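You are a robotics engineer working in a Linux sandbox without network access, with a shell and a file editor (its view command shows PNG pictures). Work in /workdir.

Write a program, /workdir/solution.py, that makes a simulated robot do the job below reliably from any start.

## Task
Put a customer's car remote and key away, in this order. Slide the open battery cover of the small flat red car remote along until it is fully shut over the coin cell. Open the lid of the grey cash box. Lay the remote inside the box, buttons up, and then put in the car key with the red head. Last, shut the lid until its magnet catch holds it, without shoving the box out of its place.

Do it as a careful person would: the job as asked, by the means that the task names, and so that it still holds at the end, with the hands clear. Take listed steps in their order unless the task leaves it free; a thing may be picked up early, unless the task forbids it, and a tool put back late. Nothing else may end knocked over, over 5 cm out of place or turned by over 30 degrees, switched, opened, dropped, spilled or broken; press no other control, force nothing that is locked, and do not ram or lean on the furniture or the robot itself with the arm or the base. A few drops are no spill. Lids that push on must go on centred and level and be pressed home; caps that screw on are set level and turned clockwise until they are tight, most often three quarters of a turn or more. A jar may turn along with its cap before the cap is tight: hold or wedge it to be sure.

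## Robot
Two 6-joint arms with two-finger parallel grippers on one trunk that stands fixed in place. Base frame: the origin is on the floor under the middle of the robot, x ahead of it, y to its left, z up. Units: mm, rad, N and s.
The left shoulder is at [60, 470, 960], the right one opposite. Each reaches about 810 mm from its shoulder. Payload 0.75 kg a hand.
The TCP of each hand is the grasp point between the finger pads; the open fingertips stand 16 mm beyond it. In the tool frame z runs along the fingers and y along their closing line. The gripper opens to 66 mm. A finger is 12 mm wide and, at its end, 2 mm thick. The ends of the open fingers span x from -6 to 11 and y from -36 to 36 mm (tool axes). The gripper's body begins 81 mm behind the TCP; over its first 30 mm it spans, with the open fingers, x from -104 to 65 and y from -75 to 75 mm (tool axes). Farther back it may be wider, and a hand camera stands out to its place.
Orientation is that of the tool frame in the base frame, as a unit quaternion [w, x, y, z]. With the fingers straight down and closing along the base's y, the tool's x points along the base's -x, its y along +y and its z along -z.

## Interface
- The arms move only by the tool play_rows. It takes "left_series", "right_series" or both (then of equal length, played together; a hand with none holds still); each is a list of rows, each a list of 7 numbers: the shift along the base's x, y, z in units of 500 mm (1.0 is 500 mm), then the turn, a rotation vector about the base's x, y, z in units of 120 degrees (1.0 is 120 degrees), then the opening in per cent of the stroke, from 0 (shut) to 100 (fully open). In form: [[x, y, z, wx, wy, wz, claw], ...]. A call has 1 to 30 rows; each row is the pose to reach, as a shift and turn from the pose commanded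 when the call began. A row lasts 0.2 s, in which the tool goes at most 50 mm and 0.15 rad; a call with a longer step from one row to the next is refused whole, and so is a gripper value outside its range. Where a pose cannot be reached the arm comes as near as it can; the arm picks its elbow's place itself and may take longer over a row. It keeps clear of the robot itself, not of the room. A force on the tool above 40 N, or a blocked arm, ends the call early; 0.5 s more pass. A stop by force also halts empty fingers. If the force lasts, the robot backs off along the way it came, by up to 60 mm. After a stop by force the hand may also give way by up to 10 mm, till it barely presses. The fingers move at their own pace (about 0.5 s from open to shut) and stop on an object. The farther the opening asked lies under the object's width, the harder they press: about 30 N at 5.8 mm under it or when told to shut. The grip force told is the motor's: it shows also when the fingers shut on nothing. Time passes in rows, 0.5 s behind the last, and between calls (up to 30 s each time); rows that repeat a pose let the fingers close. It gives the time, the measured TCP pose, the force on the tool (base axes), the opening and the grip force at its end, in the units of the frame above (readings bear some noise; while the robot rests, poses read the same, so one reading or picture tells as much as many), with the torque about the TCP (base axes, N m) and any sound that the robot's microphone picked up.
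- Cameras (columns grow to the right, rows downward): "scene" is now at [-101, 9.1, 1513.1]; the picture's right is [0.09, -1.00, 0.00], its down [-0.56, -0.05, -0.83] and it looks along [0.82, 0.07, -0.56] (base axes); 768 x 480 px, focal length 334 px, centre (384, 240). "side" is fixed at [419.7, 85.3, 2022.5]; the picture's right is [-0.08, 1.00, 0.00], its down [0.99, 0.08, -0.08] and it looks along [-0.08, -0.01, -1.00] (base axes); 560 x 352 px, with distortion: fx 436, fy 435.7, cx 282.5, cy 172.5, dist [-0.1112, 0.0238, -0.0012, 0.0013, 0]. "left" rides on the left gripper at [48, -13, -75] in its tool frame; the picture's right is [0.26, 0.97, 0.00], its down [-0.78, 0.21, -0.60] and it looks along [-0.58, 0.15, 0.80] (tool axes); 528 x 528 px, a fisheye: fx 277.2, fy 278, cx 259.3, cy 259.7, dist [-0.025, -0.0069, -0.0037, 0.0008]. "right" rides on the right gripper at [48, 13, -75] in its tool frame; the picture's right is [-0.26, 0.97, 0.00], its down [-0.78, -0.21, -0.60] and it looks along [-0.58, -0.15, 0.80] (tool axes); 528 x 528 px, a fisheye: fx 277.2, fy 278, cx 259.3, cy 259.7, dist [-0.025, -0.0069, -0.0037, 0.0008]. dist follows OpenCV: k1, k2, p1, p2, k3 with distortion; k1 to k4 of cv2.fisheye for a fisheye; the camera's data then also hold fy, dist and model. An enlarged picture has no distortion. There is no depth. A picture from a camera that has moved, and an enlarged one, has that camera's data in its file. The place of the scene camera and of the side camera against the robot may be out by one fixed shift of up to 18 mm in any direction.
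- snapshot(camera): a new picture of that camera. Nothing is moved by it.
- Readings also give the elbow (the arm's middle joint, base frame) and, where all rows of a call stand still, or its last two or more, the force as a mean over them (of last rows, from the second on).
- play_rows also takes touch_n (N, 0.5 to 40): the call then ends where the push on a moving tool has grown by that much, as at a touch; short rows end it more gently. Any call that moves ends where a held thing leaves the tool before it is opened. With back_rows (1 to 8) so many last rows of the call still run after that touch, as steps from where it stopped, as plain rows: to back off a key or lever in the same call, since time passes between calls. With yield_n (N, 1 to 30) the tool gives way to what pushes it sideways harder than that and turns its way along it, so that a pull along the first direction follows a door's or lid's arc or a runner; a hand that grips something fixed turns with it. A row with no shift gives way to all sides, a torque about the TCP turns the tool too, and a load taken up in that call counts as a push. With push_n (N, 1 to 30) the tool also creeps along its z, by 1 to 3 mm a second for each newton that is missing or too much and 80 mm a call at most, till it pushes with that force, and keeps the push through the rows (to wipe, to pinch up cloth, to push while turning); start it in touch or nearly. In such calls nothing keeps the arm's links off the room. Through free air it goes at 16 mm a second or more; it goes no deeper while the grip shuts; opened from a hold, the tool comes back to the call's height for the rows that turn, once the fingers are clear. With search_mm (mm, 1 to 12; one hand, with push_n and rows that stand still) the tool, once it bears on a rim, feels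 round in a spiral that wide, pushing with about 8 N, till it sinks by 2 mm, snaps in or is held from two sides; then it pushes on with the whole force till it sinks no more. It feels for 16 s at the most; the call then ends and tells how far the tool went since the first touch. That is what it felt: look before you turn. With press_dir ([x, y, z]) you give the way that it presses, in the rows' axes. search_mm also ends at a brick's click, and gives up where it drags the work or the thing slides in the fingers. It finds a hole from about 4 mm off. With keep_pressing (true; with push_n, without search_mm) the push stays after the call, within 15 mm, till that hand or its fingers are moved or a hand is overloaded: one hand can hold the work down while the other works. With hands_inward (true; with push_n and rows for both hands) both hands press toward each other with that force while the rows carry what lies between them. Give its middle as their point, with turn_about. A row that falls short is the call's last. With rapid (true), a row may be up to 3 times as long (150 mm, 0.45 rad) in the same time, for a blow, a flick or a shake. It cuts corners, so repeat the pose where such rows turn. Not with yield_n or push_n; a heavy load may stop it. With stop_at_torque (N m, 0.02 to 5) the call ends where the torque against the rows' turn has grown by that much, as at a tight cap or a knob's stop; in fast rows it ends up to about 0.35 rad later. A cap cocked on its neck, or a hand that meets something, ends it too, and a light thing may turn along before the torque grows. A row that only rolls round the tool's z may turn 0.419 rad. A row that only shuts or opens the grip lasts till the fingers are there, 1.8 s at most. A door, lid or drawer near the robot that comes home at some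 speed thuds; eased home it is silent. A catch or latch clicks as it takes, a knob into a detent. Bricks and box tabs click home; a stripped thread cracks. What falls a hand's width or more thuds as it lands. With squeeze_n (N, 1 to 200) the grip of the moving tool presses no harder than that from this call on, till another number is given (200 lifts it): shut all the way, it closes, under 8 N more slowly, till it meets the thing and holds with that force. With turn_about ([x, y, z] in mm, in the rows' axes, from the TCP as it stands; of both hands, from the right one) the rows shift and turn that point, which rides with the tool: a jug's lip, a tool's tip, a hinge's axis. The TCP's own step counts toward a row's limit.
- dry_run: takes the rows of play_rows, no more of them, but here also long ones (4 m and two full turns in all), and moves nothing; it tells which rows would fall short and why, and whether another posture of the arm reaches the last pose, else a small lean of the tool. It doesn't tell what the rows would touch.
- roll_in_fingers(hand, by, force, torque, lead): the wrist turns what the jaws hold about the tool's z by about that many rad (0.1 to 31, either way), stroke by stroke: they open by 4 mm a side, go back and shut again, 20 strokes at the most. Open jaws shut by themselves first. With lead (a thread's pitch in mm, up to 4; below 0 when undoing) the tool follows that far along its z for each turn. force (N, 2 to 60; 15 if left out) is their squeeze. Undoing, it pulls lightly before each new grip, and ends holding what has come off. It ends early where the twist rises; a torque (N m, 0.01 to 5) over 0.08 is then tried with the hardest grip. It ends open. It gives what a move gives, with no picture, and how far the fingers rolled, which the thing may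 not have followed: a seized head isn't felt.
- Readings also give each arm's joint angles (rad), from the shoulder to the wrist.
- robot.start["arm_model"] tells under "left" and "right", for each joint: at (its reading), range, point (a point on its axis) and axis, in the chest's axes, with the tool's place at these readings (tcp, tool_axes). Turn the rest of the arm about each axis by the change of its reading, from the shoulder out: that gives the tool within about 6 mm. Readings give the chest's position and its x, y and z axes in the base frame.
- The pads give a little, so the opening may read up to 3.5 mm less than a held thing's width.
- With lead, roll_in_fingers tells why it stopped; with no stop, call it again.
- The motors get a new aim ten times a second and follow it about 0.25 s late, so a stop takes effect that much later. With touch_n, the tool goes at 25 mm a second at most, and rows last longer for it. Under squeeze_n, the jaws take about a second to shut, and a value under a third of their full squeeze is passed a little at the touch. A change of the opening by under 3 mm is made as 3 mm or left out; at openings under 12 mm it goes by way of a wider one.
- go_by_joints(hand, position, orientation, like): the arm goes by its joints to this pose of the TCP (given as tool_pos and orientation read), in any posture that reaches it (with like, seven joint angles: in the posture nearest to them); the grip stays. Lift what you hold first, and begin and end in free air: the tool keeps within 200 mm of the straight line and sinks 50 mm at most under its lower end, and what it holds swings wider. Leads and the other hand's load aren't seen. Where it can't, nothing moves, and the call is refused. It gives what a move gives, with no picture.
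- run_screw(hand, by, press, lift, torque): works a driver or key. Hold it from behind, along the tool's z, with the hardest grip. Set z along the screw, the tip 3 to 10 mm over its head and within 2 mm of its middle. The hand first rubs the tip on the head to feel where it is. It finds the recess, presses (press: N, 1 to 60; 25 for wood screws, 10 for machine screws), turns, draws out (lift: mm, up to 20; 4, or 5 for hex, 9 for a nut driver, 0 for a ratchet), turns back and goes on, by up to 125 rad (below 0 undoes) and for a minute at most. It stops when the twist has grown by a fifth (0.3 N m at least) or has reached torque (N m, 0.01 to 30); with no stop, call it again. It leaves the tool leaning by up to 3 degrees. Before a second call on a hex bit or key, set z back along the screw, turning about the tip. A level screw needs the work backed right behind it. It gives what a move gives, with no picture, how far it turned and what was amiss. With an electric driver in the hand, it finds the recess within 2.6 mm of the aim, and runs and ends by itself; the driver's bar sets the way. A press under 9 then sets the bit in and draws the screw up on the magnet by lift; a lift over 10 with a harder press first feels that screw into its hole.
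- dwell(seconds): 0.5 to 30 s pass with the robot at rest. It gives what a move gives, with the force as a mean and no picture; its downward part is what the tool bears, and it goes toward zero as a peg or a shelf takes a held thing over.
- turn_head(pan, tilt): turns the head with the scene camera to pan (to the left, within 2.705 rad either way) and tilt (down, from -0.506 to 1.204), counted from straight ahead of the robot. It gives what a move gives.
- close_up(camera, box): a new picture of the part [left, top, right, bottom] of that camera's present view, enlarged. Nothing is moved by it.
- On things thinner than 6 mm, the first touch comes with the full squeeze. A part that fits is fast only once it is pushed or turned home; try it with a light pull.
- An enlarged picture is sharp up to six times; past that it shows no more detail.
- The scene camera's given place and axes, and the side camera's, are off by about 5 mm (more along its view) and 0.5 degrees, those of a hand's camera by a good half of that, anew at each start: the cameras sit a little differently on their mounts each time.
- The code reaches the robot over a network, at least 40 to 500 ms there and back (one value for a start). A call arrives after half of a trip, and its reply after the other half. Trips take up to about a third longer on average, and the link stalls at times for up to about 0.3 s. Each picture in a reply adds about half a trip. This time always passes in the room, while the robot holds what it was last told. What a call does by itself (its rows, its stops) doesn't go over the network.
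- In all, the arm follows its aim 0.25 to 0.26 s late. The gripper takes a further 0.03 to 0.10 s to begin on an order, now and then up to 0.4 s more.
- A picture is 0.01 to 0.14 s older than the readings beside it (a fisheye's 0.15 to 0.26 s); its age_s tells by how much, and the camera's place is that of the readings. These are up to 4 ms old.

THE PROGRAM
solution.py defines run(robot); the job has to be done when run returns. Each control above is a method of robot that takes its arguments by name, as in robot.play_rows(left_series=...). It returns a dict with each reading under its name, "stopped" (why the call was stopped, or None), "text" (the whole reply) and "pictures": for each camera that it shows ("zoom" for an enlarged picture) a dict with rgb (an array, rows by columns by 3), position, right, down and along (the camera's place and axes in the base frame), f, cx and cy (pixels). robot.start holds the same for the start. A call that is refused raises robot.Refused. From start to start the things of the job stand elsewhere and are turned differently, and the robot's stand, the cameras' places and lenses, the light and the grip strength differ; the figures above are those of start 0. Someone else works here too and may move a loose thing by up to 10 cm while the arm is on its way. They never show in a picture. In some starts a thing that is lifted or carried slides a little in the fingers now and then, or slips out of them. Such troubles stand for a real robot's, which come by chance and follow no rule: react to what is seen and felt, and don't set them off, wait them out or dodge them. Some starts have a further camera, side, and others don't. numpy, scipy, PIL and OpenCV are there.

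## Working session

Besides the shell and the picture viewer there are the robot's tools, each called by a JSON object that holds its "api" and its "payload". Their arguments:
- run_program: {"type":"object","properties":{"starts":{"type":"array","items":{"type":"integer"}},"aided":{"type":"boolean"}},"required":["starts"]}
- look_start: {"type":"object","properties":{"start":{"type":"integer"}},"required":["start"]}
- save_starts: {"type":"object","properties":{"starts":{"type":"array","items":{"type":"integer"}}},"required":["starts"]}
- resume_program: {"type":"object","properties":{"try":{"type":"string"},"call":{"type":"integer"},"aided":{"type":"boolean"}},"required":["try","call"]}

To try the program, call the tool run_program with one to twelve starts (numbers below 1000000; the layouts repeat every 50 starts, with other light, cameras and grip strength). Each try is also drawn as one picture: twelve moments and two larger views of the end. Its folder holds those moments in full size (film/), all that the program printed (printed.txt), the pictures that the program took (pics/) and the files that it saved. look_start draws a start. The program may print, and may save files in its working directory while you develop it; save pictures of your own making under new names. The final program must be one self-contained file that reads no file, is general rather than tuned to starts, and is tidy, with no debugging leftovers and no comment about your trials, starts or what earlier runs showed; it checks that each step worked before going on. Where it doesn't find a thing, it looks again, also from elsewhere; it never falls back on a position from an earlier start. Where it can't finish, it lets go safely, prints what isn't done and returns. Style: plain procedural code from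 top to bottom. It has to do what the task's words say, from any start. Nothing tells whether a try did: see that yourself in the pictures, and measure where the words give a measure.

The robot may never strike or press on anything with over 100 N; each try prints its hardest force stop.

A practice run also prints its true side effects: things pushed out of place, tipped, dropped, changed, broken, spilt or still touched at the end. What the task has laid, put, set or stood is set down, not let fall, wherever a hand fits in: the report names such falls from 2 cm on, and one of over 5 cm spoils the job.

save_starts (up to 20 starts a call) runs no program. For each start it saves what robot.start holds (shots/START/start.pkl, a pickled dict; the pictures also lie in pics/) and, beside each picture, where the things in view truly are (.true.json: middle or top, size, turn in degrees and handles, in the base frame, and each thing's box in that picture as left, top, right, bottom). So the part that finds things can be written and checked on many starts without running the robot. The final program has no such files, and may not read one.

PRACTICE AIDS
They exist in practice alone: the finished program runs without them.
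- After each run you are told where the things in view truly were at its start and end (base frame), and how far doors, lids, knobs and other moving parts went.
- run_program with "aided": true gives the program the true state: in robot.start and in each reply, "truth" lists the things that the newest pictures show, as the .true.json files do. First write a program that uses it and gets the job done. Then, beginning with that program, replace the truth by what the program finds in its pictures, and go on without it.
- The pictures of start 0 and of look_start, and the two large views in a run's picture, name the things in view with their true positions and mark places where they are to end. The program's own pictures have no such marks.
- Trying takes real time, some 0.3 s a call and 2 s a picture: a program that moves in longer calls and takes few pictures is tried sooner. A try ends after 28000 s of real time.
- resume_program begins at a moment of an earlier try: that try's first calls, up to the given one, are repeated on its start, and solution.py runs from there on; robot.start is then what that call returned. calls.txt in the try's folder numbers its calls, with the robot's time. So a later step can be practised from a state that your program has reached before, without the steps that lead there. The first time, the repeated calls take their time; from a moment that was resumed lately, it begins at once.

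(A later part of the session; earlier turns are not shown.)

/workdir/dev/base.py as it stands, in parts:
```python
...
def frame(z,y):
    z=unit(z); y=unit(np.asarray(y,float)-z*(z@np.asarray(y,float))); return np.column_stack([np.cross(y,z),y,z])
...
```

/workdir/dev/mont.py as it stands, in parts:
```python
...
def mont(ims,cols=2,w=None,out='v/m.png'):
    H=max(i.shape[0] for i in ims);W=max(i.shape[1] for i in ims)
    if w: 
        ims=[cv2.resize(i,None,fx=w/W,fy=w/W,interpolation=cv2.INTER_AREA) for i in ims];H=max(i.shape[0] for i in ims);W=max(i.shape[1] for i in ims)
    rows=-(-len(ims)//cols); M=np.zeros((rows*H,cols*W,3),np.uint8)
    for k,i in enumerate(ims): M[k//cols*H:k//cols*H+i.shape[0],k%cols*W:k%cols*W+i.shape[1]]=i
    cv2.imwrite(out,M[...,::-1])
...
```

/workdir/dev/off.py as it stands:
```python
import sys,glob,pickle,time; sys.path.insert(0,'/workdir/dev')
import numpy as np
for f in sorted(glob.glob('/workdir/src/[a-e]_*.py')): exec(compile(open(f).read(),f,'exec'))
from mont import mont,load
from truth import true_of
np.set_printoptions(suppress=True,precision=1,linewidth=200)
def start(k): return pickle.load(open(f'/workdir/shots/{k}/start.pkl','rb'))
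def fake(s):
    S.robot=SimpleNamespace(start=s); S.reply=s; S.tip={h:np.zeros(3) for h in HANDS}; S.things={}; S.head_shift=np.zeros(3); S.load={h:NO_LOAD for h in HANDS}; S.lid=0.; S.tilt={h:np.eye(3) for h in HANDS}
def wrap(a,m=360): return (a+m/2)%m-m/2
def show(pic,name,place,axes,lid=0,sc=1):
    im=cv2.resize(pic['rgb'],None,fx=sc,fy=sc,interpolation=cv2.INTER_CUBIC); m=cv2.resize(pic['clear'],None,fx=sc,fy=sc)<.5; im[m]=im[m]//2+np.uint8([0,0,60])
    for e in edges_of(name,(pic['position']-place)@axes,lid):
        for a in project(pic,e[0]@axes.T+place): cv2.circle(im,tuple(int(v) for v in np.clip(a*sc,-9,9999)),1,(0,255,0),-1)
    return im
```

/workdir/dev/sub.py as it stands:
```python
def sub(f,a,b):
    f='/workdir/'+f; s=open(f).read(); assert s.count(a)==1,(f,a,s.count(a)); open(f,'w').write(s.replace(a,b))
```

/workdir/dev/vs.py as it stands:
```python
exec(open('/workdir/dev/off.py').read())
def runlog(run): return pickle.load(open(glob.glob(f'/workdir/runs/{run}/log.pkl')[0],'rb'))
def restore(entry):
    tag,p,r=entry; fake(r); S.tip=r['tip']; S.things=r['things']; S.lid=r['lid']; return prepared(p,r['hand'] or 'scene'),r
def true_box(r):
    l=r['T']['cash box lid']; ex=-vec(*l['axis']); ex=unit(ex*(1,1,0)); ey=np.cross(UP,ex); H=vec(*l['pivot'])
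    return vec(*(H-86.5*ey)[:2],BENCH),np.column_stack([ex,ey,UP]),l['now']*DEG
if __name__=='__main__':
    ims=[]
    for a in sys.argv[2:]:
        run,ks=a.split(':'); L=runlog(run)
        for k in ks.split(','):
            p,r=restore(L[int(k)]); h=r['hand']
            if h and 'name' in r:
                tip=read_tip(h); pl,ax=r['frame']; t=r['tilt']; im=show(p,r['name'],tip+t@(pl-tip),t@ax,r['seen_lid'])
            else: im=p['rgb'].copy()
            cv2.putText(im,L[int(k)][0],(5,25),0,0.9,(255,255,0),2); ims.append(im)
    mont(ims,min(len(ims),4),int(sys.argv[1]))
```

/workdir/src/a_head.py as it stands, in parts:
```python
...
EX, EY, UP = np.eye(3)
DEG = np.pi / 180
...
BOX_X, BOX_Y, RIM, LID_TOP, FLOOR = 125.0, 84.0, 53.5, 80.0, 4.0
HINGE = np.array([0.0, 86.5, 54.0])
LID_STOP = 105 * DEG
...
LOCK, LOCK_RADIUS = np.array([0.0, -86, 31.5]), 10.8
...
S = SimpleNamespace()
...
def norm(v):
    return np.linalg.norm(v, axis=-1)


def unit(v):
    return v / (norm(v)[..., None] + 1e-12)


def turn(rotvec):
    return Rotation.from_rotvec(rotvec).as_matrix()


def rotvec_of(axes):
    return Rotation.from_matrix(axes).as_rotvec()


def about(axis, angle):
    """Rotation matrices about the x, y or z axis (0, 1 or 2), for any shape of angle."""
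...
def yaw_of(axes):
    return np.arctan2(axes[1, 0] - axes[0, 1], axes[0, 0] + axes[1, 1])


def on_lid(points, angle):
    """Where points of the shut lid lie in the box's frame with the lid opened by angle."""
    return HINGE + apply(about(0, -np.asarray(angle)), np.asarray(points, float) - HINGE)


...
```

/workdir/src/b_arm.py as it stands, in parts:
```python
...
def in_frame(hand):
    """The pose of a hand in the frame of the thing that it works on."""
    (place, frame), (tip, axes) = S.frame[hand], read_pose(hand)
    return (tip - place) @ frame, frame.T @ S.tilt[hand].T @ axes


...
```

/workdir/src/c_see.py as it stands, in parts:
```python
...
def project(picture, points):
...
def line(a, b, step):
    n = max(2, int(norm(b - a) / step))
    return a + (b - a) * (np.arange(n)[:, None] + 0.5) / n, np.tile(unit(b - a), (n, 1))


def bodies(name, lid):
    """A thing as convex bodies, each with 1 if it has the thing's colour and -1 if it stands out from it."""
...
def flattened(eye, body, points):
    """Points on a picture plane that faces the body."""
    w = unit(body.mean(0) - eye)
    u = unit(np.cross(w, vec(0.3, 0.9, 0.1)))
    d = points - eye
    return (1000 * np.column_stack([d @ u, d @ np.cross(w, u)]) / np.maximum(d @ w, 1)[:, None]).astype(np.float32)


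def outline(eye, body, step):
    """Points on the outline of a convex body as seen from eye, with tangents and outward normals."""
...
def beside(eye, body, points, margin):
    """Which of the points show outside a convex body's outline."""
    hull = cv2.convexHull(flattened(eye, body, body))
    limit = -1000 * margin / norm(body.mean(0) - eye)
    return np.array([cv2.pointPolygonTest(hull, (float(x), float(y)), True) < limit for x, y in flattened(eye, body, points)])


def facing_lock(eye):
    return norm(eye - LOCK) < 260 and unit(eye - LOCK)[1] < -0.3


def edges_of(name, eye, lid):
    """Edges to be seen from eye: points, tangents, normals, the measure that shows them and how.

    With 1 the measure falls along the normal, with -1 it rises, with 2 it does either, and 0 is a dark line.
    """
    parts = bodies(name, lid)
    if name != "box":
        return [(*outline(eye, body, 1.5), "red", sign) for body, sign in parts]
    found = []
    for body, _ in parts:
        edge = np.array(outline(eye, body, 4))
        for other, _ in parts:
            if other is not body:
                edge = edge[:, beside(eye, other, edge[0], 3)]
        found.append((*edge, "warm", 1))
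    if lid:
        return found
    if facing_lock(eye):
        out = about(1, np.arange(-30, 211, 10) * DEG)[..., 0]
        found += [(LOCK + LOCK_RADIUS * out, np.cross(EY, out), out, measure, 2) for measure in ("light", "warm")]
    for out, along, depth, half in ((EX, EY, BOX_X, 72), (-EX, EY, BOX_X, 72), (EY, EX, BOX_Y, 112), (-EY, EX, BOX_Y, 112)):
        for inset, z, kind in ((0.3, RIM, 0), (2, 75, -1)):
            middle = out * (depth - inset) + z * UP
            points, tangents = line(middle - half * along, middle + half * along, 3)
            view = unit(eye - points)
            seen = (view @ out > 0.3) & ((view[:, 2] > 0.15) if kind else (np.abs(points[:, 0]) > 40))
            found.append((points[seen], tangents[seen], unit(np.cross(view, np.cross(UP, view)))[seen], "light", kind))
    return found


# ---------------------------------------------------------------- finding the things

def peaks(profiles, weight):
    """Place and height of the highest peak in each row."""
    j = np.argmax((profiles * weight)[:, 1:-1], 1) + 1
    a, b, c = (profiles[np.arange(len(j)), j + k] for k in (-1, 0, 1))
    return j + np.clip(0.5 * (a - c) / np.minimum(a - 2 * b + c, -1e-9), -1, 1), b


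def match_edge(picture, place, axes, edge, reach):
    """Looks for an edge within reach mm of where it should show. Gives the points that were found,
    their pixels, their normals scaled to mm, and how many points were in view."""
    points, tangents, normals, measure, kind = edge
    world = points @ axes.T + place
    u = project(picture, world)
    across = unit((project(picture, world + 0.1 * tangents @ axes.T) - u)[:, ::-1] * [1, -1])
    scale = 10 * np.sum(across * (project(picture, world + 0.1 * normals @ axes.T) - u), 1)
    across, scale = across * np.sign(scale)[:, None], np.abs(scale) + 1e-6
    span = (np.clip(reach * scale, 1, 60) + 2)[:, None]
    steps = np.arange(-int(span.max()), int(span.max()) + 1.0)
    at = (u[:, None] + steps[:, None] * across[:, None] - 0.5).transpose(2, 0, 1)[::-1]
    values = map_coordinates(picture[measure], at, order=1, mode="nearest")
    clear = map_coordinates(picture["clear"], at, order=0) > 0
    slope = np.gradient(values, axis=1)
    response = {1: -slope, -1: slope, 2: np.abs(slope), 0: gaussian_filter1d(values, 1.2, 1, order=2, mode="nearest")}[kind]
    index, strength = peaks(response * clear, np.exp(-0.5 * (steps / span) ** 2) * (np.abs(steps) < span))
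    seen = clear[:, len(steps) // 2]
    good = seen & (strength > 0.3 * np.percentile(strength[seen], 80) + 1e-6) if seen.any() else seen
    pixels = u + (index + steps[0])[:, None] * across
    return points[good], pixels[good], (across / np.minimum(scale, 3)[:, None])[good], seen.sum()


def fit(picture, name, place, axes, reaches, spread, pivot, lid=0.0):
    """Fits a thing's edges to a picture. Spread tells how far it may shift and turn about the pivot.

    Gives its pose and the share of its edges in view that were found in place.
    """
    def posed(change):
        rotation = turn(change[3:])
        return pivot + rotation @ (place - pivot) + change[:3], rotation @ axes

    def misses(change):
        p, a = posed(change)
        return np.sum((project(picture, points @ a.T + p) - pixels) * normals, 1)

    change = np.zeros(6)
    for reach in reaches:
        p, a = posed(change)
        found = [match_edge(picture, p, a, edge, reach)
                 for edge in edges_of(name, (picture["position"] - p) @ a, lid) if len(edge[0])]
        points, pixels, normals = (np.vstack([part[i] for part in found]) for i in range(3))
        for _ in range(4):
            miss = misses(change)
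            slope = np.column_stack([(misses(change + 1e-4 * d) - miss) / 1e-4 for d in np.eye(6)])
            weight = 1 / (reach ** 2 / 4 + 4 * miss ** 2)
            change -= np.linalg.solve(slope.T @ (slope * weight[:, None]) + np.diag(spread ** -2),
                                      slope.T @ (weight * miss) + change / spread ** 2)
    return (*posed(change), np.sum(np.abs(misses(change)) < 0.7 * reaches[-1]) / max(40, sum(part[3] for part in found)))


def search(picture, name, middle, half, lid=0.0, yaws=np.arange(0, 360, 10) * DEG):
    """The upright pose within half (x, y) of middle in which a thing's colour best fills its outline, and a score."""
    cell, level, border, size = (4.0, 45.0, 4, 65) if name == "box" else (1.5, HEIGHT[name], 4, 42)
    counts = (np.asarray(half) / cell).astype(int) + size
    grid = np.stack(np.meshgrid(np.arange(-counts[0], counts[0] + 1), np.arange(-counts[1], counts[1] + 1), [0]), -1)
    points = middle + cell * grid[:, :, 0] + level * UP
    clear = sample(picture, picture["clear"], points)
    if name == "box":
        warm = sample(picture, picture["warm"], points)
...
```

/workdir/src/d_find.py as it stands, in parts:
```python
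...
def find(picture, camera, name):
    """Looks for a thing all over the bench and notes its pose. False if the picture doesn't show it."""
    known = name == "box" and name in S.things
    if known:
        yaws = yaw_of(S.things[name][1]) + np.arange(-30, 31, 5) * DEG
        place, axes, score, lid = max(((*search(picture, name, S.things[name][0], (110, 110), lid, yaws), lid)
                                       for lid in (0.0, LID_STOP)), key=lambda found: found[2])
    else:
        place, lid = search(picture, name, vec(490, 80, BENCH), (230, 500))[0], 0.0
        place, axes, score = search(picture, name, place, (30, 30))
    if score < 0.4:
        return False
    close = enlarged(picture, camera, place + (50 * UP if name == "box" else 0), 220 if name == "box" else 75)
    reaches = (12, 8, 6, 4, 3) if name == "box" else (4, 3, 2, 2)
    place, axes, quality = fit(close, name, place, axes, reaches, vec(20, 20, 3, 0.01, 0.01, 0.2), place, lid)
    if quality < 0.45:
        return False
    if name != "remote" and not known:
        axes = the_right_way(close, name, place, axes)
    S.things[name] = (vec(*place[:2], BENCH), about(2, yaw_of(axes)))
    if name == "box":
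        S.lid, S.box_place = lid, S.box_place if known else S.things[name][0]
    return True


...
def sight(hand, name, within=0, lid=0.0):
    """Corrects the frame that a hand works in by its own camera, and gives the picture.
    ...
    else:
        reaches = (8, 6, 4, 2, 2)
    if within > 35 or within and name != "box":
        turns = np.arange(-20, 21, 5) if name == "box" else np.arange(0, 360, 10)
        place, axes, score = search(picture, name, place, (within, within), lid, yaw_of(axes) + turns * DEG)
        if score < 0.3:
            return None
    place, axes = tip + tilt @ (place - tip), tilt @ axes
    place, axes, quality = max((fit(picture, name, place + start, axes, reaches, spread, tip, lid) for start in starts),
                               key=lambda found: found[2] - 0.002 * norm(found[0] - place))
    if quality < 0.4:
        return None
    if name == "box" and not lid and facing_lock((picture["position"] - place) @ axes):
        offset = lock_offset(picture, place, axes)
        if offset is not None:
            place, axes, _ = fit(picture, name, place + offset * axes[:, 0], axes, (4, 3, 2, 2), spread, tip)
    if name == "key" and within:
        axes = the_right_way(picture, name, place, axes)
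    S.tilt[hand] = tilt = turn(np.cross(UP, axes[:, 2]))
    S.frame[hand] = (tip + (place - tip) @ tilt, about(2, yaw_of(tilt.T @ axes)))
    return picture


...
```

{"api": "run_program", "payload": {"starts": [34,7], "aided": true}}

```text
start 34: the program ran to its end; ended at 195 s after 89 calls; force stops 0; side effects: open blister was pushed out of place; cash box was pushed out of place; picture: runs/040_start34/film.png
truly, at the start (base frame, mm): red car remote battery cover middle [421.0, -248.0, 894.0], slid to 24.0 (shut 0.0, open 24.0); cash box lid middle [456.0, -15.0, 956.0], turned to -0.0 degrees (shut 0.0, open 105.0); red car remote middle [420.0, -249.0, 886.0], turned 127.0 degrees; car key middle [426.0, 224.0, 883.0], turned -4.0 degrees; blister pack middle [451.0, 509.0, 884.0], turned -91.0 degrees; blister pack middle [450.0, 419.0, 884.0], turned -87.0 degrees; blister pack middle [451.0, 329.0, 884.0], turned -88.0 degrees; coin cell middle [402.0, -262.0, 890.0], turned 127.0 degrees; red car remote unlock button middle [434.0, -227.0, 896.0], slid to -0.0 (shut 0.0, open 2.0); red car remote lock button middle [445.0, -242.0, 896.0], slid to -0.0 (shut 0.0, open 2.0); cash box middle [456.0, -13.0, 906.0], turned 3.0 degrees; access card middle [497.0, -368.0, 883.0], turned -91.0 degrees; key record middle [450.0, 780.0, 880.0], its own corners [[336.0, 648.0, 880.0], [545.0, 633.0, 880.0], [564.0, 912.0, 880.0], [355.0, 927.0, 880.0]], 100% lying open
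truly, at the end (base frame, mm): red car remote battery cover middle [421.0, -248.0, 894.0], slid to 24.0 (shut 0.0, open 24.0); cash box lid middle [550.0, 331.0, 1014.0], turned to 105.0 degrees (shut 0.0, open 105.0); red car remote middle [420.0, -249.0, 886.0], turned 127.0 degrees; cash box top [465.0, 232.0, 884.0], turned -41.0 degrees; car key middle [367.0, 322.0, 883.0], turned 49.0 degrees; blister pack middle [453.0, 468.0, 884.0], turned -92.0 degrees; blister pack middle [451.0, 398.0, 884.0], turned -92.0 degrees; blister pack middle [453.0, 538.0, 884.0], turned -92.0 degrees; access card middle [497.0, -472.0, 883.0], turned -91.0 degrees; access card middle [497.0, -368.0, 883.0], turned -91.0 degrees; coin cell middle [402.0, -262.0, 890.0], turned 127.0 degrees; card tray middle [530.0, -420.0, 886.0], turned -90.0 degrees; red car remote lock button middle [445.0, -242.0, 896.0], slid to -0.0 (shut 0.0, open 2.0); access card middle [563.0, -472.0, 883.0], turned -89.0 degrees; red car remote unlock button middle [434.0, -227.0, 896.0], slid to -0.0 (shut 0.0, open 2.0); cash box middle [465.0, 232.0, 907.0], turned -41.0 degrees
truly, parts that move: red car remote battery cover slides from 0 (shut) to 24 (open) mm: 24 at the start, 24 to 24 on the way, 24 at the end; cash box lid turns from 0 (shut) to 105 (open) degrees: -0 at the start, -0 to 105 on the way, 105 at the end; red car remote unlock button slides from 0 (shut) to 2 (open) mm: -0 at the start, -0 to -0 on the way, -0 at the end; red car remote lock button slides from 0 (shut) to 2 (open) mm: -0 at the start, -0 to -0 on the way, -0 at the end; label printer print button slides from 0 (shut) to 2 (open) mm: -0 at the start, -0 to -0 on the way, -0 at the end; electronics bench cards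 drawer slides from 0 (shut) to 330 (open) mm: 0 at the start, 0 to 0 on the way, 0 at the end; heat sealer arm turns from 0 (shut) to 28 (open) degrees: -0 at the start, -0 to -0 on the way, -0 at the end; label printer lid turns from 0 (shut) to 100 (open) degrees: -0 at the start, -0 to -0 on the way, -0 at the end
Not done: shutting the box (the box can't be seen).
48 hold_box l True lid -0.0 piv [455.0, 72.0, 935.0]; 69 break_catch r True lid 13.3 piv [457.0, 76.0, 935.0]; 81 ajar 15.1; 120 == opening the box True; 128 sight#15 box NONE q0.39 d [0. 0. 0.] tilt [0. 0. 0.] tip [-170.3  134.1  182.9]; 128 == shutting the box False

start 7: the program ran to its end; ended at 149 s after 70 calls; force stops 0; side effects: none; picture: runs/040_start7/film.png
truly, at the start (base frame, mm): red car remote battery cover middle [393.0, -150.0, 894.0], slid to 24.0 (shut 0.0, open 24.0); cash box lid middle [441.0, 34.0, 956.0], turned to -0.0 degrees (shut 0.0, open 105.0); red car remote middle [392.0, -149.0, 886.0], turned 70.0 degrees; car key middle [623.0, 297.0, 883.0], turned -78.0 degrees; blister pack middle [500.0, 519.0, 884.0], turned -87.0 degrees; blister pack middle [501.0, 429.0, 884.0], turned -88.0 degrees; blister pack middle [501.0, 609.0, 884.0], turned -91.0 degrees; access card middle [547.0, -372.0, 883.0], turned -91.0 degrees; battery pack middle [570.0, -620.0, 906.0], turned -82.0 degrees; red car remote lock button middle [411.0, -166.0, 896.0], slid to -0.0 (shut 0.0, open 2.0); card tray middle [580.0, -320.0, 886.0], turned -90.0 degrees; access card middle [547.0, -268.0, 883.0], turned -91.0 degrees; access card middle [613.0, -372.0, 883.0], turned -89.0 degrees; coin cell middle [371.0, -142.0, 890.0], turned 70.0 degrees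; red car remote unlock button middle [418.0, -148.0, 896.0], slid to -0.0 (shut 0.0, open 2.0); battery pack middle [560.0, -730.0, 906.0], turned -95.0 degrees
truly, at the end (base frame, mm): red car remote battery cover middle [393.0, -150.0, 894.0], slid to 24.0 (shut 0.0, open 24.0); cash box lid middle [444.0, 27.0, 956.0], turned to -0.0 degrees (shut 0.0, open 105.0); red car remote middle [392.0, -149.0, 886.0], turned 70.0 degrees; car key middle [623.0, 297.0, 883.0], turned -78.0 degrees; blister pack middle [500.0, 519.0, 884.0], turned -87.0 degrees; blister pack middle [501.0, 429.0, 884.0], turned -88.0 degrees; blister pack middle [501.0, 609.0, 884.0], turned -91.0 degrees; access card middle [547.0, -372.0, 883.0], turned -91.0 degrees; battery pack middle [570.0, -620.0, 906.0], turned -82.0 degrees; red car remote lock button middle [411.0, -166.0, 896.0], slid to -0.0 (shut 0.0, open 2.0); access card middle [547.0, -268.0, 883.0], turned -91.0 degrees; card tray middle [580.0, -320.0, 886.0], turned -90.0 degrees; coin cell middle [371.0, -142.0, 890.0], turned 70.0 degrees; red car remote unlock button middle [418.0, -148.0, 896.0], slid to -0.0 (shut 0.0, open 2.0); access card middle [613.0, -372.0, 883.0], turned -89.0 degrees
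truly, parts that move: red car remote battery cover slides from 0 (shut) to 24 (open) mm: 24 at the start, 24 to 24 on the way, 24 at the end; cash box lid turns from 0 (shut) to 105 (open) degrees: -0 at the start, -0 to 105 on the way, -0 at the end; red car remote lock button slides from 0 (shut) to 2 (open) mm: -0 at the start, -0 to -0 on the way, -0 at the end; red car remote unlock button slides from 0 (shut) to 2 (open) mm: -0 at the start, -0 to -0 on the way, -0 at the end; electronics bench cards drawer slides from 0 (shut) to 330 (open) mm: 0 at the start, 0 to 0 on the way, 0 at the end; label printer print button slides from 0 (shut) to 2 (open) mm: -0 at the start, -0 to -0 on the way, -0 at the end
42 hold_box r True lid -0.0 piv [529.0, 23.0, 935.0]; 65 break_catch l True lid 15.4 piv [530.0, 23.0, 935.0]; 77 ajar 17.3; 115 == opening the box True; 136 sight#16 box NONE q0.19 d [-7.2  2.3 -0.8] tilt [ 3.5 -2.   0. ] tip [ 94.  -45.  116.2]; 136 HEARD click; 148 == shutting the box True
```

```bash
cd /workdir; sed -n '/break_catch/,$p' runs/040_start34/log.txt | cut -c1-190; grep plan runs/040_start34/log.txt | tail -1;  sed -n '/break_catch/,$p' runs/040_start7/log.txt | cut -c1-190
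```

```text
   69 break_catch r True lid 13.3 piv [457.0, 76.0, 935.0]
   71  stay l at [-117.7  -34.1   49.1] w0.0 g21 F[-1  4 -3]
   73  move l at [-142.9  -35.1   80.1] w0.0 g20 F[ 2 -2 -8] e [-0.2 -0.9  1. ]
   78  travel l e [-4.6 -3.1 -3.5] q [-1.49, 0.65, 1.48, 1.87, 1.19, -0.85]
   78 sight#10 box ok q0.59 d [ -2.3 -30.6   2.3] tilt [ 1.2 -1.2  0. ] tip [-168.7   -3.3  162.6]
   81  move l at [-146.5  -36.2  114.9] w65.9 g0 F[-4 16  3] e [-1.7 -2.9  2.4]
   81 sight#11 box ok q0.81 d [ -5.9 -28.4   3.1] tilt [ 0.9 -1.9  0. ] tip [-142.7  -39.   114.1]
   81 ajar 15.1
   84  move l at [-95.8 -58.9 115.3] w65.9 g0 F[-6 19  4] e [-1.  -2.3 -1.8]
   86  move l at [-95.5 -47.  136.7] w65.9 g0 F[  6 -22  -9] e [-0.6  0.2  1. ]
   88  move r at [ -44.2 -111.8  138.5] w59.9 g0 F[13  8 -5] e [-5.1  2.4 -2.6]
   96  move l at [-97.5 135.1 191.7] w45.1 g1 F[  2 -15  -4] e [-0.6  1.6  3.1]
   98  move l at [-98.1 138.5 187.2] w65.9 g0 F[  2 -15  -4] e [-1.1  1.3  1.9]
  100  move l at [-171.4  138.9  188.5] w65.9 g0 F[  3 -14  -4] e [-1.4  1.7  3.2]
  102  move r at [ -48.2 -110.1  197.4] w59.9 g0 F[ 1  0 -9] e [-2.8  2.8 -2.1]
  110  travel l e [ 1.5 -2.8  5.2] q [0.0, -0.14, 1.39, 0.0, 1.89, 0.0]
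  120  travel r e [-4.   6.1  3.2] q [0.0, -0.14, 1.39, 0.0, 1.89, 0.0]
  120 survey#13 {'b': [464, -6, 3]} lid 105 | lid 105.0 piv [460.0, 83.0, 935.0] cov 24.0 rem [420.0, -249.0, 886.0] key [426.0, 224.0, 883.0]
  120 == opening the box True
  120 survey#14 {'b': [464, -6, 3]} lid 105 | lid 105.0 piv [460.0, 83.0, 935.0] cov 24.0 rem [420.0, -249.0, 886.0] key [426.0, 224.0, 883.0]
  128  travel l e [-0.1 -3.1 -2.4] q [-1.52, 0.41, 1.82, 1.57, 1.57, 0.66]
  128 sight#15 box NONE q0.39 d [0. 0. 0.] tilt [0. 0. 0.] tip [-170.3  134.1  182.9]
  128 == shutting the box False
  130  stay l at [-170.3  134.1  182.8] w65.9 g0 F[ 0 -3 -4]
  132  move l at [-220.1  135.   185.3] w65.9 g0 F[ 3 13  1] e [0.2 0.6 1.8]
  139  travel l e [-7.7  2.5 10.1] q [0.0, -0.14, 1.39, 0.0, 1.89, 0.0]
  139 survey#16 {'b': [464, -6, 3]} lid 105 | lid 105.0 piv [460.0, 83.0, 935.0] cov 24.0 rem [420.0, -249.0, 886.0] key [426.0, 224.0, 883.0]
  146  travel l e [-0.6  1.2 -2.7] q [-1.52, 0.41, 1.82, 1.57, 1.57, 0.66]
  146 sight#17 box ok q0.29 d [-18.6 -34.6  -3.6] tilt [ 3.  -3.4  0. ] tip [-160.6  162.6  186.2]
  150  move l at [-96.8 137.5 181.6] w65.9 g0 F[-5 14  2] e [ 0.2  0.3 -3.7]
  158  move l at [-95.3 -54.9 125.2] w64.8 g0 F[-8 17  9] e [-0.6  1.4  4.1]
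  158 sight#18 box ok q0.67 d [-20.1 -29.8  -1.1] tilt [ 7.1 -2.8  0. ] tip [-93.9 -59.3 122.7]
  164  move l at [-142.5  -33.4  104.1] w65.9 g0 F[  7 -18  -6] e [5.1 4.9 6. ]
  166  move l at [-140.7  -32.4  146.2] w65.9 g0 F[  0  -2 -12] e [ 1.8  1.  -7.9]
  177  travel l e [-5.7  3.2  5.3] q [0.0, -0.14, 1.39, 0.0, 1.89, 0.0]
  182  travel l e [ 3.2 -4.3 -8.9] q [-0.79, 0.36, 0.78, 0.21, 1.79, -0.72]
  186  travel l e [-6.1 -0.7 -1.3] q [0.0, -0.14, 1.39, 0.0, 1.89, 0.0]
  190  travel r e [-6.1  9.3 -6.9] q [0.8, 0.34, 0.79, -0.21, 1.81, 0.73]
  195  travel r e [-5.5  1.2  2.3] q [0.0, -0.14, 1.39, 0.0, 1.89, 0.0]
   24 plan 2.2 left hold [-129.3  -34.8   -2.6] [ 4.8 -3.  -8.2] tab -23.0 [ 4.9  8.5 -2.1] way [ -1.   1. 140.] [-30.   5.   0.   0.]
   65 break_catch l True lid 15.4 piv [530.0, 23.0, 935.0]
   67  stay r at [120.2 -58.5  45.5] w0.0 g26 F[-6  6  1]
   68  move r at [145.8 -60.6  74.8] w0.0 g26 F[-14   9  -1] e [ 0.6 -2.1 -0.7]
   74  travel r e [ 1.8 -3.4 -3.4] q [0.48, 0.23, 2.02, 1.95, 1.03, -0.52]
   74 sight#10 box ok q0.74 d [13.5 -1.5 -1.4] tilt [-1.4  0.4  0. ] tip [173.  -46.5 171.2]
   77  move r at [145.6 -38.7 120.5] w66.0 g0 F[ 9 -8  3] e [1.1 3.9 5.9]
   77 sight#11 box ok q0.46 d [ 7.4 -0.6 -5.6] tilt [-1.1 -0.9  0. ] tip [145.  -33.7 124.7]
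   77 ajar 17.3
   80  move r at [ 94.6 -37.8 114.2] w66.0 g0 F[11 -7  3] e [-0.   2.3 -4.2]
   82  move r at [ 92.8 -32.2 138.7] w66.0 g0 F[  0  -2 -13] e [-2.  -1.   2.9]
   84  move l at [  21.4 -115.3  147.6] w60.0 g0 F[13  6 -4] e [-2.1  1.4  0.3]
   91  move r at [ 97.8 132.9 179. ] w47.3 g0 F[  9 -13   1] e [ 0.9 -0.5 -8.9]
   93  move r at [ 97.7 138.3 180.1] w65.9 g0 F[ 1 -1  1] e [ 0.7  1.  -5.2]
   95  move r at [171.1 134.8 175.7] w65.9 g0 F[-8 16 -4] e [ 1.1 -2.4 -9.7]
   97  move l at [  19.1 -115.4  210.2] w60.0 g0 F[-1  0 -8] e [-1.4  0.9  1.7]
  108  travel l e [-2.8  4.4  4.9] q [0.0, -0.14, 1.39, 0.0, 1.89, 0.0]
  115  travel r e [-3.7 -5.1  7.2] q [0.0, -0.14, 1.39, 0.0, 1.89, 0.0]
  115 survey#13 {'b': [442, 46, -102]} lid 105 | lid 105.0 piv [531.0, 23.0, 935.0] cov 24.0 rem [392.0, -149.0, 886.0] key [623.0, 297.0, 883.0]
  115 == opening the box True
  115 survey#14 {'b': [442, 46, -102]} lid 105 | lid 105.0 piv [531.0, 23.0, 935.0] cov 24.0 rem [392.0, -149.0, 886.0] key [623.0, 297.0, 883.0]
  124  travel r e [  4.2  -0.6 -16.7] q [0.25, 0.64, 1.42, 1.8, 1.17, 1.3]
  124 sight#15 box ok q0.39 d [-7.2  2.3 -0.8] tilt [ 3.5 -2.   0. ] tip [182.3 134.2 169.4]
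  127  move r at [ 96.5 140.1 183.6] w65.9 g0 F[ 11 -16   0] e [-0.5  2.9 -1.8]
  136  move r at [ 94.  -45.  116.2] w65.0 g1 F[-1 -2  4] e [-0.5 -3.1 -1.5]
  136 sight#16 box NONE q0.19 d [-7.2  2.3 -0.8] tilt [ 3.5 -2.   0. ] tip [ 94.  -45.  116.2]
  136 HEARD click
  141  move r at [146.1 -52.8 110.5] w64.7 g0 F[-11  10 -10] e [-1.2 -2.1 11.8]
  143  move r at [145.6 -50.8 165.4] w64.7 g0 F[  3   1 -11] e [-0.4  2.   4.9]
  148  travel r e [-6.8  5.9  7.1] q [0.0, -0.14, 1.39, 0.0, 1.89, 0.0]
  148 survey#17 {'b': [441, 32, -99]} lid 0 | lid -0.0 piv [531.0, 14.0, 935.0] cov 24.0 rem [392.0, -149.0, 886.0] key [623.0, 297.0, 883.0]
  148 == shutting the box True
```

View /workdir/runs/040_start34/film.png

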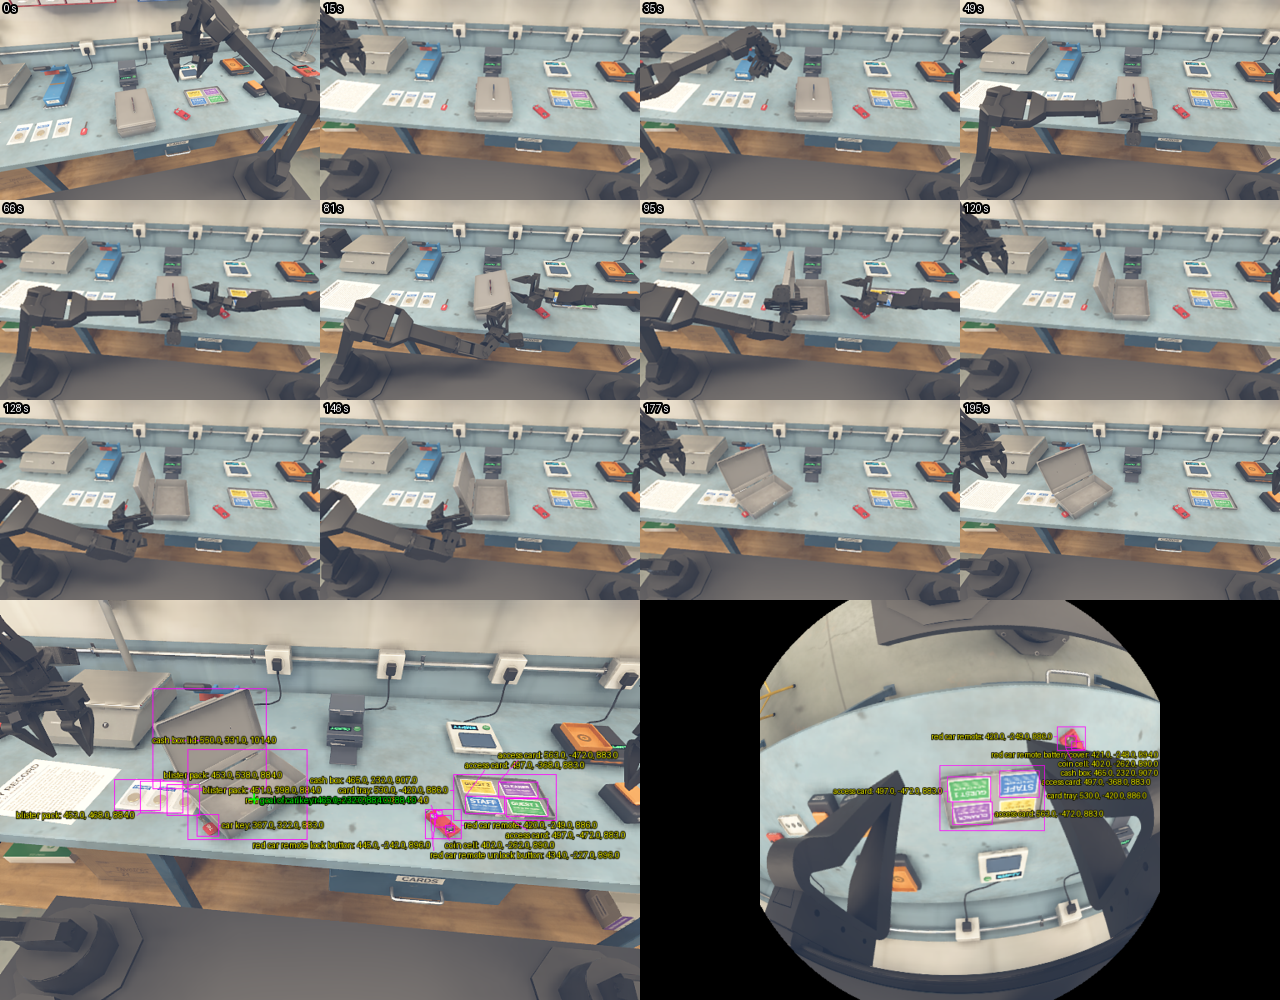

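```bash
cd /workdir; python3 dev/vs.py 480 040_start34:10,11,15,17 040_start7:10,11,15,16
```

```text
(no output)
```

View /workdir/v/m.png

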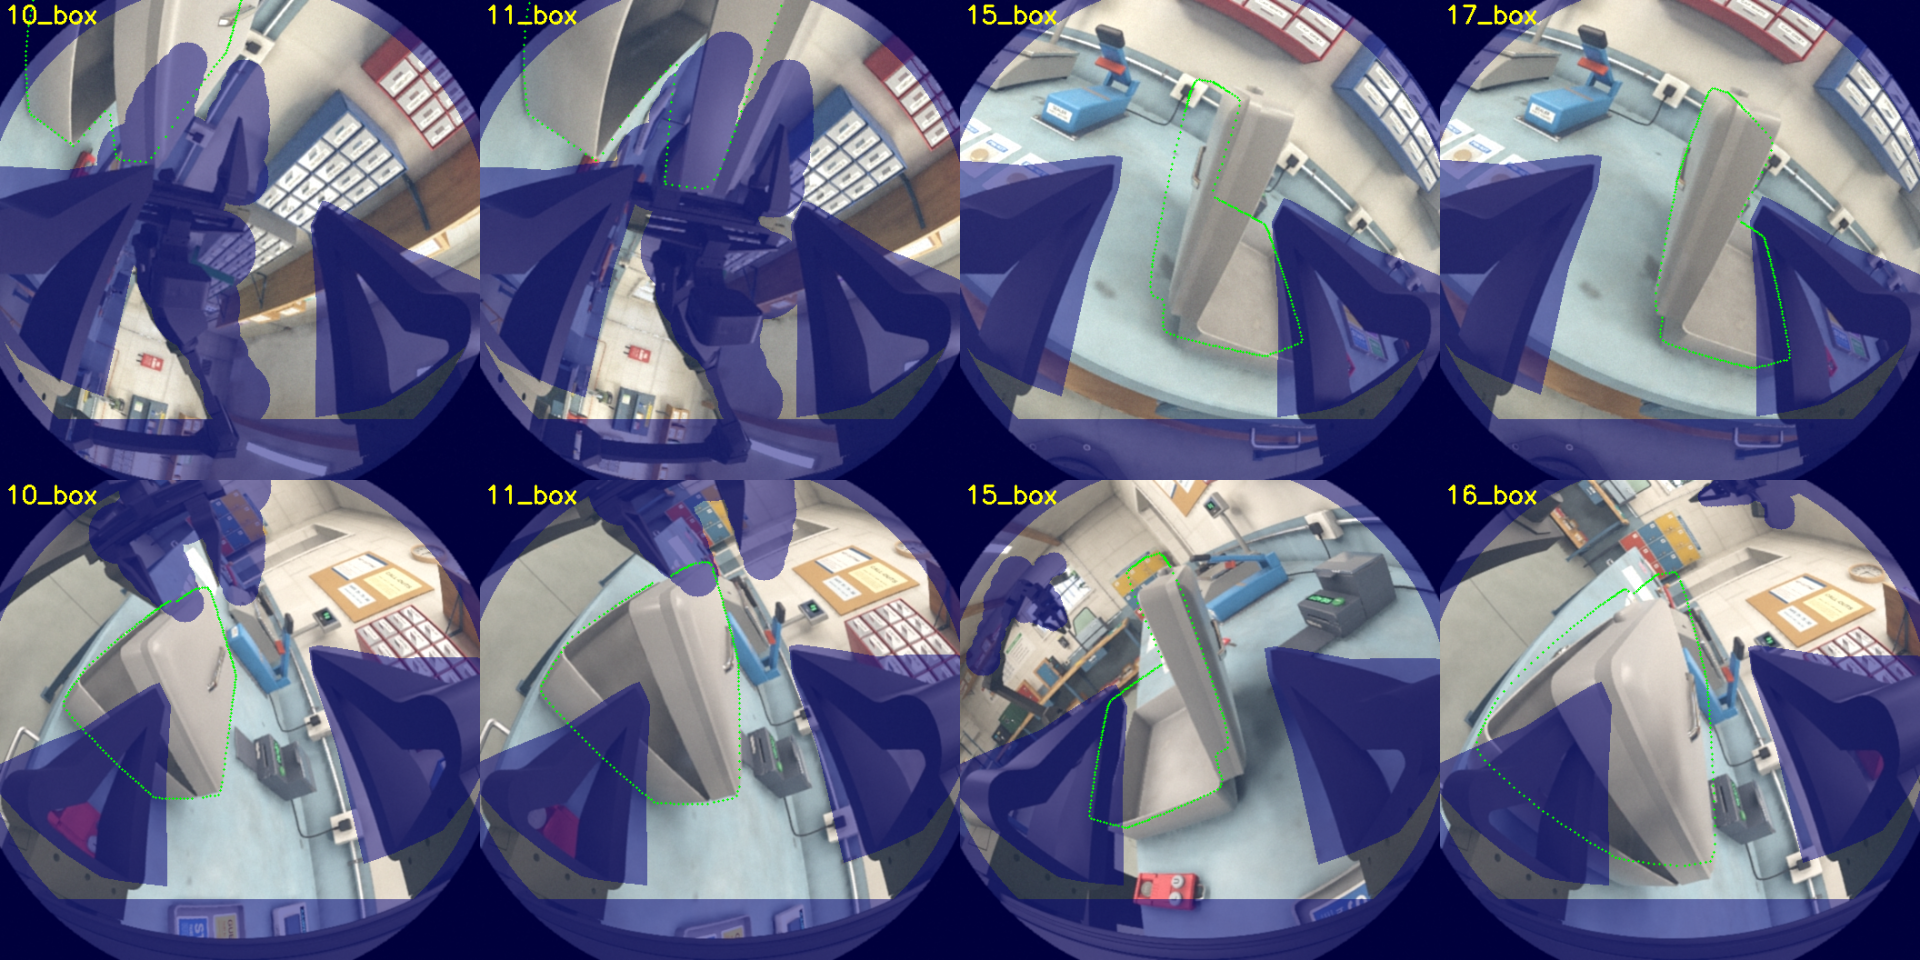

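```bash
cd /workdir; python3 - <<'E'
exec(open('dev/sub.py').read())
s=open('src/c_see.py').read()
a=s.index('def edges_of'); b=s.index('# ---------------------------------------------------------------- finding the things')
s=s[:a]+'''def edges_of(name, eye, lid):
    """Edges to be seen from eye: points, tangents, normals, the measure that shows them, how, and if they are the lid's.

    With 1 the measure falls along the normal, with -1 it rises, with 2 it does either, and 0 is a dark line.
    """
    parts = bodies(name, lid)
    if name != "box":
        return [(*outline(eye, body, 1.5), "red", sign, False) for body, sign in parts]
    found = []
    for number, (body, _) in enumerate(parts):
        edge = np.array(outline(eye, body, 4))
        if lid:
            edge = edge[:, beside(eye, parts[1 - number][0], edge[0], 3)]
        found.append((*edge, "warm", 1, number == 1))
    if lid:
        found.append((*found[1][:3], "light", 2, True))
    elif facing_lock(eye):
        out = about(1, np.arange(-30, 211, 10) * DEG)[..., 0]
        found += [(LOCK + LOCK_RADIUS * out, np.cross(EY, out), out, measure, 2, False) for measure in ("light", "warm")]
    for out, along, depth, half in ((EX, EY, BOX_X, 72), (-EX, EY, BOX_X, 72), (EY, EX, BOX_Y, 112), (-EY, EX, BOX_Y, 112)):
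        for inset, z, lifts in ((0.3, RIM, False), (2, 75, True)) if not lid else ((0.3, RIM, False), (0.3, RIM + 1, True)):
            middle, swung = out * (depth - inset) + z * UP, about(0, -lid * lifts)
            points, tangents = line(middle - half * along, middle + half * along, 3)
            apart = (HINGE[1] - points[:, 1]) * lid > 8
            points, tangents = on_lid(points, lid * lifts), tangents @ swung.T
            view = unit(eye - points)
            normals, facing = unit(np.cross(view, np.cross(swung[:, 2], view))), view @ swung @ out > 0.3
            if not lid:
                seen, kind = facing & ((view[:, 2] > 0.15) if lifts else (np.abs(points[:, 0]) > 40)), -lifts
            elif lid < 45 * DEG:
                seen, kind = facing & apart, -1 if lifts else 1
            else:
                seen, kind = (facing if lifts else beside(eye, parts[1][0], points, 3)) & apart, 2
            found.append((points[seen], tangents[seen], normals[seen], "light", kind, lifts))
    return found


'''+s[b:]
s=s.replace("    points, tangents, normals, measure, kind = edge\n","    points, tangents, normals, measure, kind, lifts = edge\n")
s=s.replace('''Gives the points that were found,
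    their pixels, their normals scaled to mm, and how many points were in view."""''','''Gives the points that were found,
    their pixels, their normals scaled to mm, which are the lid's, and how many points were in view."""''')
s=s.replace("(across / np.minimum(scale, 3)[:, None])[good], seen.sum()","(across / np.minimum(scale, 3)[:, None])[good], np.full(good.sum(), lifts), seen.sum()")
a=s.index('def fit('); b=s.index('def search(')
s=s[:a]+'''def fit(picture, name, place, axes, reaches, spread, pivot, lid=0.0):
    """Fits a thing's edges to a picture. Spread tells how far it may shift and turn about the pivot.

    Gives its pose, the share of its edges in view that were found in place, and the angle of a lid that is ajar.
    """
    def posed(change):
        rotation = turn(change[3:6])
        return pivot + rotation @ (place - pivot) + change[:3], rotation @ axes

    def misses(change):
        p, a = posed(change)
        return np.sum((project(picture, on_lid(points, (lid + change[6] - angle) * lifts) @ a.T + p) - pixels) * normals, 1)

    change, spread = np.zeros(7), np.r_[spread, 0.06 if 0 < lid < LID_STOP else 1e-6]
    for reach in reaches:
        (p, a), angle = posed(change), lid and max(lid + change[6], 2 * DEG)
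        found = [match_edge(picture, p, a, edge, reach)
                 for edge in edges_of(name, (picture["position"] - p) @ a, angle) if len(edge[0])]
        points, pixels, normals, lifts = (np.concatenate([part[i] for part in found]) for i in range(4))
        for _ in range(4):
            miss = misses(change)
            slope = np.column_stack([(misses(change + 1e-4 * d) - miss) / 1e-4 for d in np.eye(7)])
            weight = 1 / (reach ** 2 / 4 + 4 * miss ** 2)
            change -= np.linalg.solve(slope.T @ (slope * weight[:, None]) + np.diag(spread ** -2),
                                      slope.T @ (weight * miss) + change / spread ** 2)
    quality = np.sum(np.abs(misses(change)) < 0.7 * reaches[-1]) / max(40, sum(part[4] for part in found))
    return (*posed(change), quality, lid + change[6])


'''+s[b:]
s=s.replace('''    return np.array([cv2.pointPolygonTest(hull, (float(x), float(y)), True) < limit for x, y in flattened(eye, body, points)])''','''    return np.array([cv2.pointPolygonTest(hull, (float(x), float(y)), True) < limit for x, y in flattened(eye, body, points)], bool)''')
open('src/c_see.py','w').write(s)
sub('src/d_find.py',"place, axes, quality = fit(close,","place, axes, quality, _ = fit(close,")
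sub('src/d_find.py','''    place, axes, quality = max((fit(picture, name, place + start, axes, reaches, spread, tip, lid) for start in starts),
                               key=lambda found: found[2] - 0.002 * norm(found[0] - place))''','''    place, axes, quality, picture["lid"] = max(
        (fit(picture, name, place + start, axes, reaches, spread, tip, lid) for start in starts),
        key=lambda found: found[2] - 0.002 * norm(found[0] - place))
    picture["pose"] = (place, axes)''')
sub('src/d_find.py',"place, axes, _ = fit(picture, name, place + offset * axes[:, 0], axes, (4, 3, 2, 2), spread, tip)","place, axes = fit(picture, name, place + offset * axes[:, 0], axes, (4, 3, 2, 2), spread, tip)[:2]")
E
cat > dev/t14.py <<'E'
# refit logged box sightings from the head-camera prior
__name__='x'; exec(open('/workdir/dev/vs.py').read())
ims=[]
for a in sys.argv[2:]:
    run,ks=a.split(':'); L=runlog(run)
    for k in ks.split(','):
        p,r=restore(L[int(k)]); h=r['hand']; S.frame={h:S.things['box']}; S.tilt={h:np.eye(3)}; snapshot=lambda c:p
        t0=time.time(); qs=[]; f0=fit
        def fit(*a,**k): x=f0(*a,**k); qs.append(x[2]); return x
        ok=sight(h,'box',30,r['seen_lid']); fit=f0
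        print(run,k,ok is not None,np.round(np.array(qs)*100).astype(int),'d',S.frame[h][0]-S.things['box'][0],'yaw',round(yaw_of(S.things['box'][1].T@S.frame[h][1])/DEG,1),'tilt',rotvec_of(S.tilt[h])/DEG,'tip',in_frame(h)[0],'lid',round(p['lid']/DEG,1),r['T']['cash box lid']['now'],f"{time.time()-t0:.1f}s")
        ims.append(show(p,'box',*p['pose'],p['lid'] if r['seen_lid'] else 0))
mont(ims,min(len(ims),4),int(sys.argv[1]))
E
python3 dev/t14.py 480 040_start34:10,11,15,17 040_start7:10,11,15,16
```

```text
040_start34 10 True [62 66 64 63 62 61 62] d [ 3.7 -2.4 -0.1] yaw 1.5 tilt [4.1 0.3 0. ] tip [-176.6  -15.9  165. ] lid 13.6 14.8 0.3s
040_start34 11 True [69 62 61 64 89 87 88] d [ -5.1 -29.4   5.1] yaw -7.0 tilt [ 0.4 -1.7  0. ] tip [-141.2  -46.   112.1] lid 12.6 15.1 0.3s
040_start34 15 True [30 33 38 33 36 49 29] d [-24.1 -30.   -4.1] yaw -2.8 tilt [ 1.5 -3.1  0. ] tip [-152.5  155.7  187. ] lid 105.0 105.0 0.5s
040_start34 17 True [34 36 32 36 36 41 35] d [-21.9 -24.9  -2. ] yaw -0.9 tilt [ 1.1 -2.3  0. ] tip [-150.1  159.8  184.7] lid 105.0 105.0 0.5s
040_start7 10 True [71 71 71 56 57 56 71] d [ 8.4  1.6 -6.9] yaw -1.7 tilt [-2.  -2.1  0. ] tip [174.9 -40.8 176.7] lid 16.4 17.0 0.4s
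040_start7 11 True [69 69 69 68 53 69 69] d [ 5.   3.  -8.6] yaw -1.9 tilt [-2.3 -3.1  0. ] tip [148.3 -29.1 127.7] lid 16.9 17.2 0.4s
040_start7 15 True [43 52 42 40 42 36 52] d [  9.1 -22.2   3.4] yaw -0.7 tilt [ 1.5 -2.7  0. ] tip [148.4 129.7 165.3] lid 105.0 105.0 0.5s
040_start7 16 True [56 56 38 56 56 56 55] d [ 2.6 -4.3 -5.2] yaw -0.0 tilt [-1.9 -1.9  0. ] tip [ 93.1 -47.9 120.7] lid 12.7 14.4 0.4s
```

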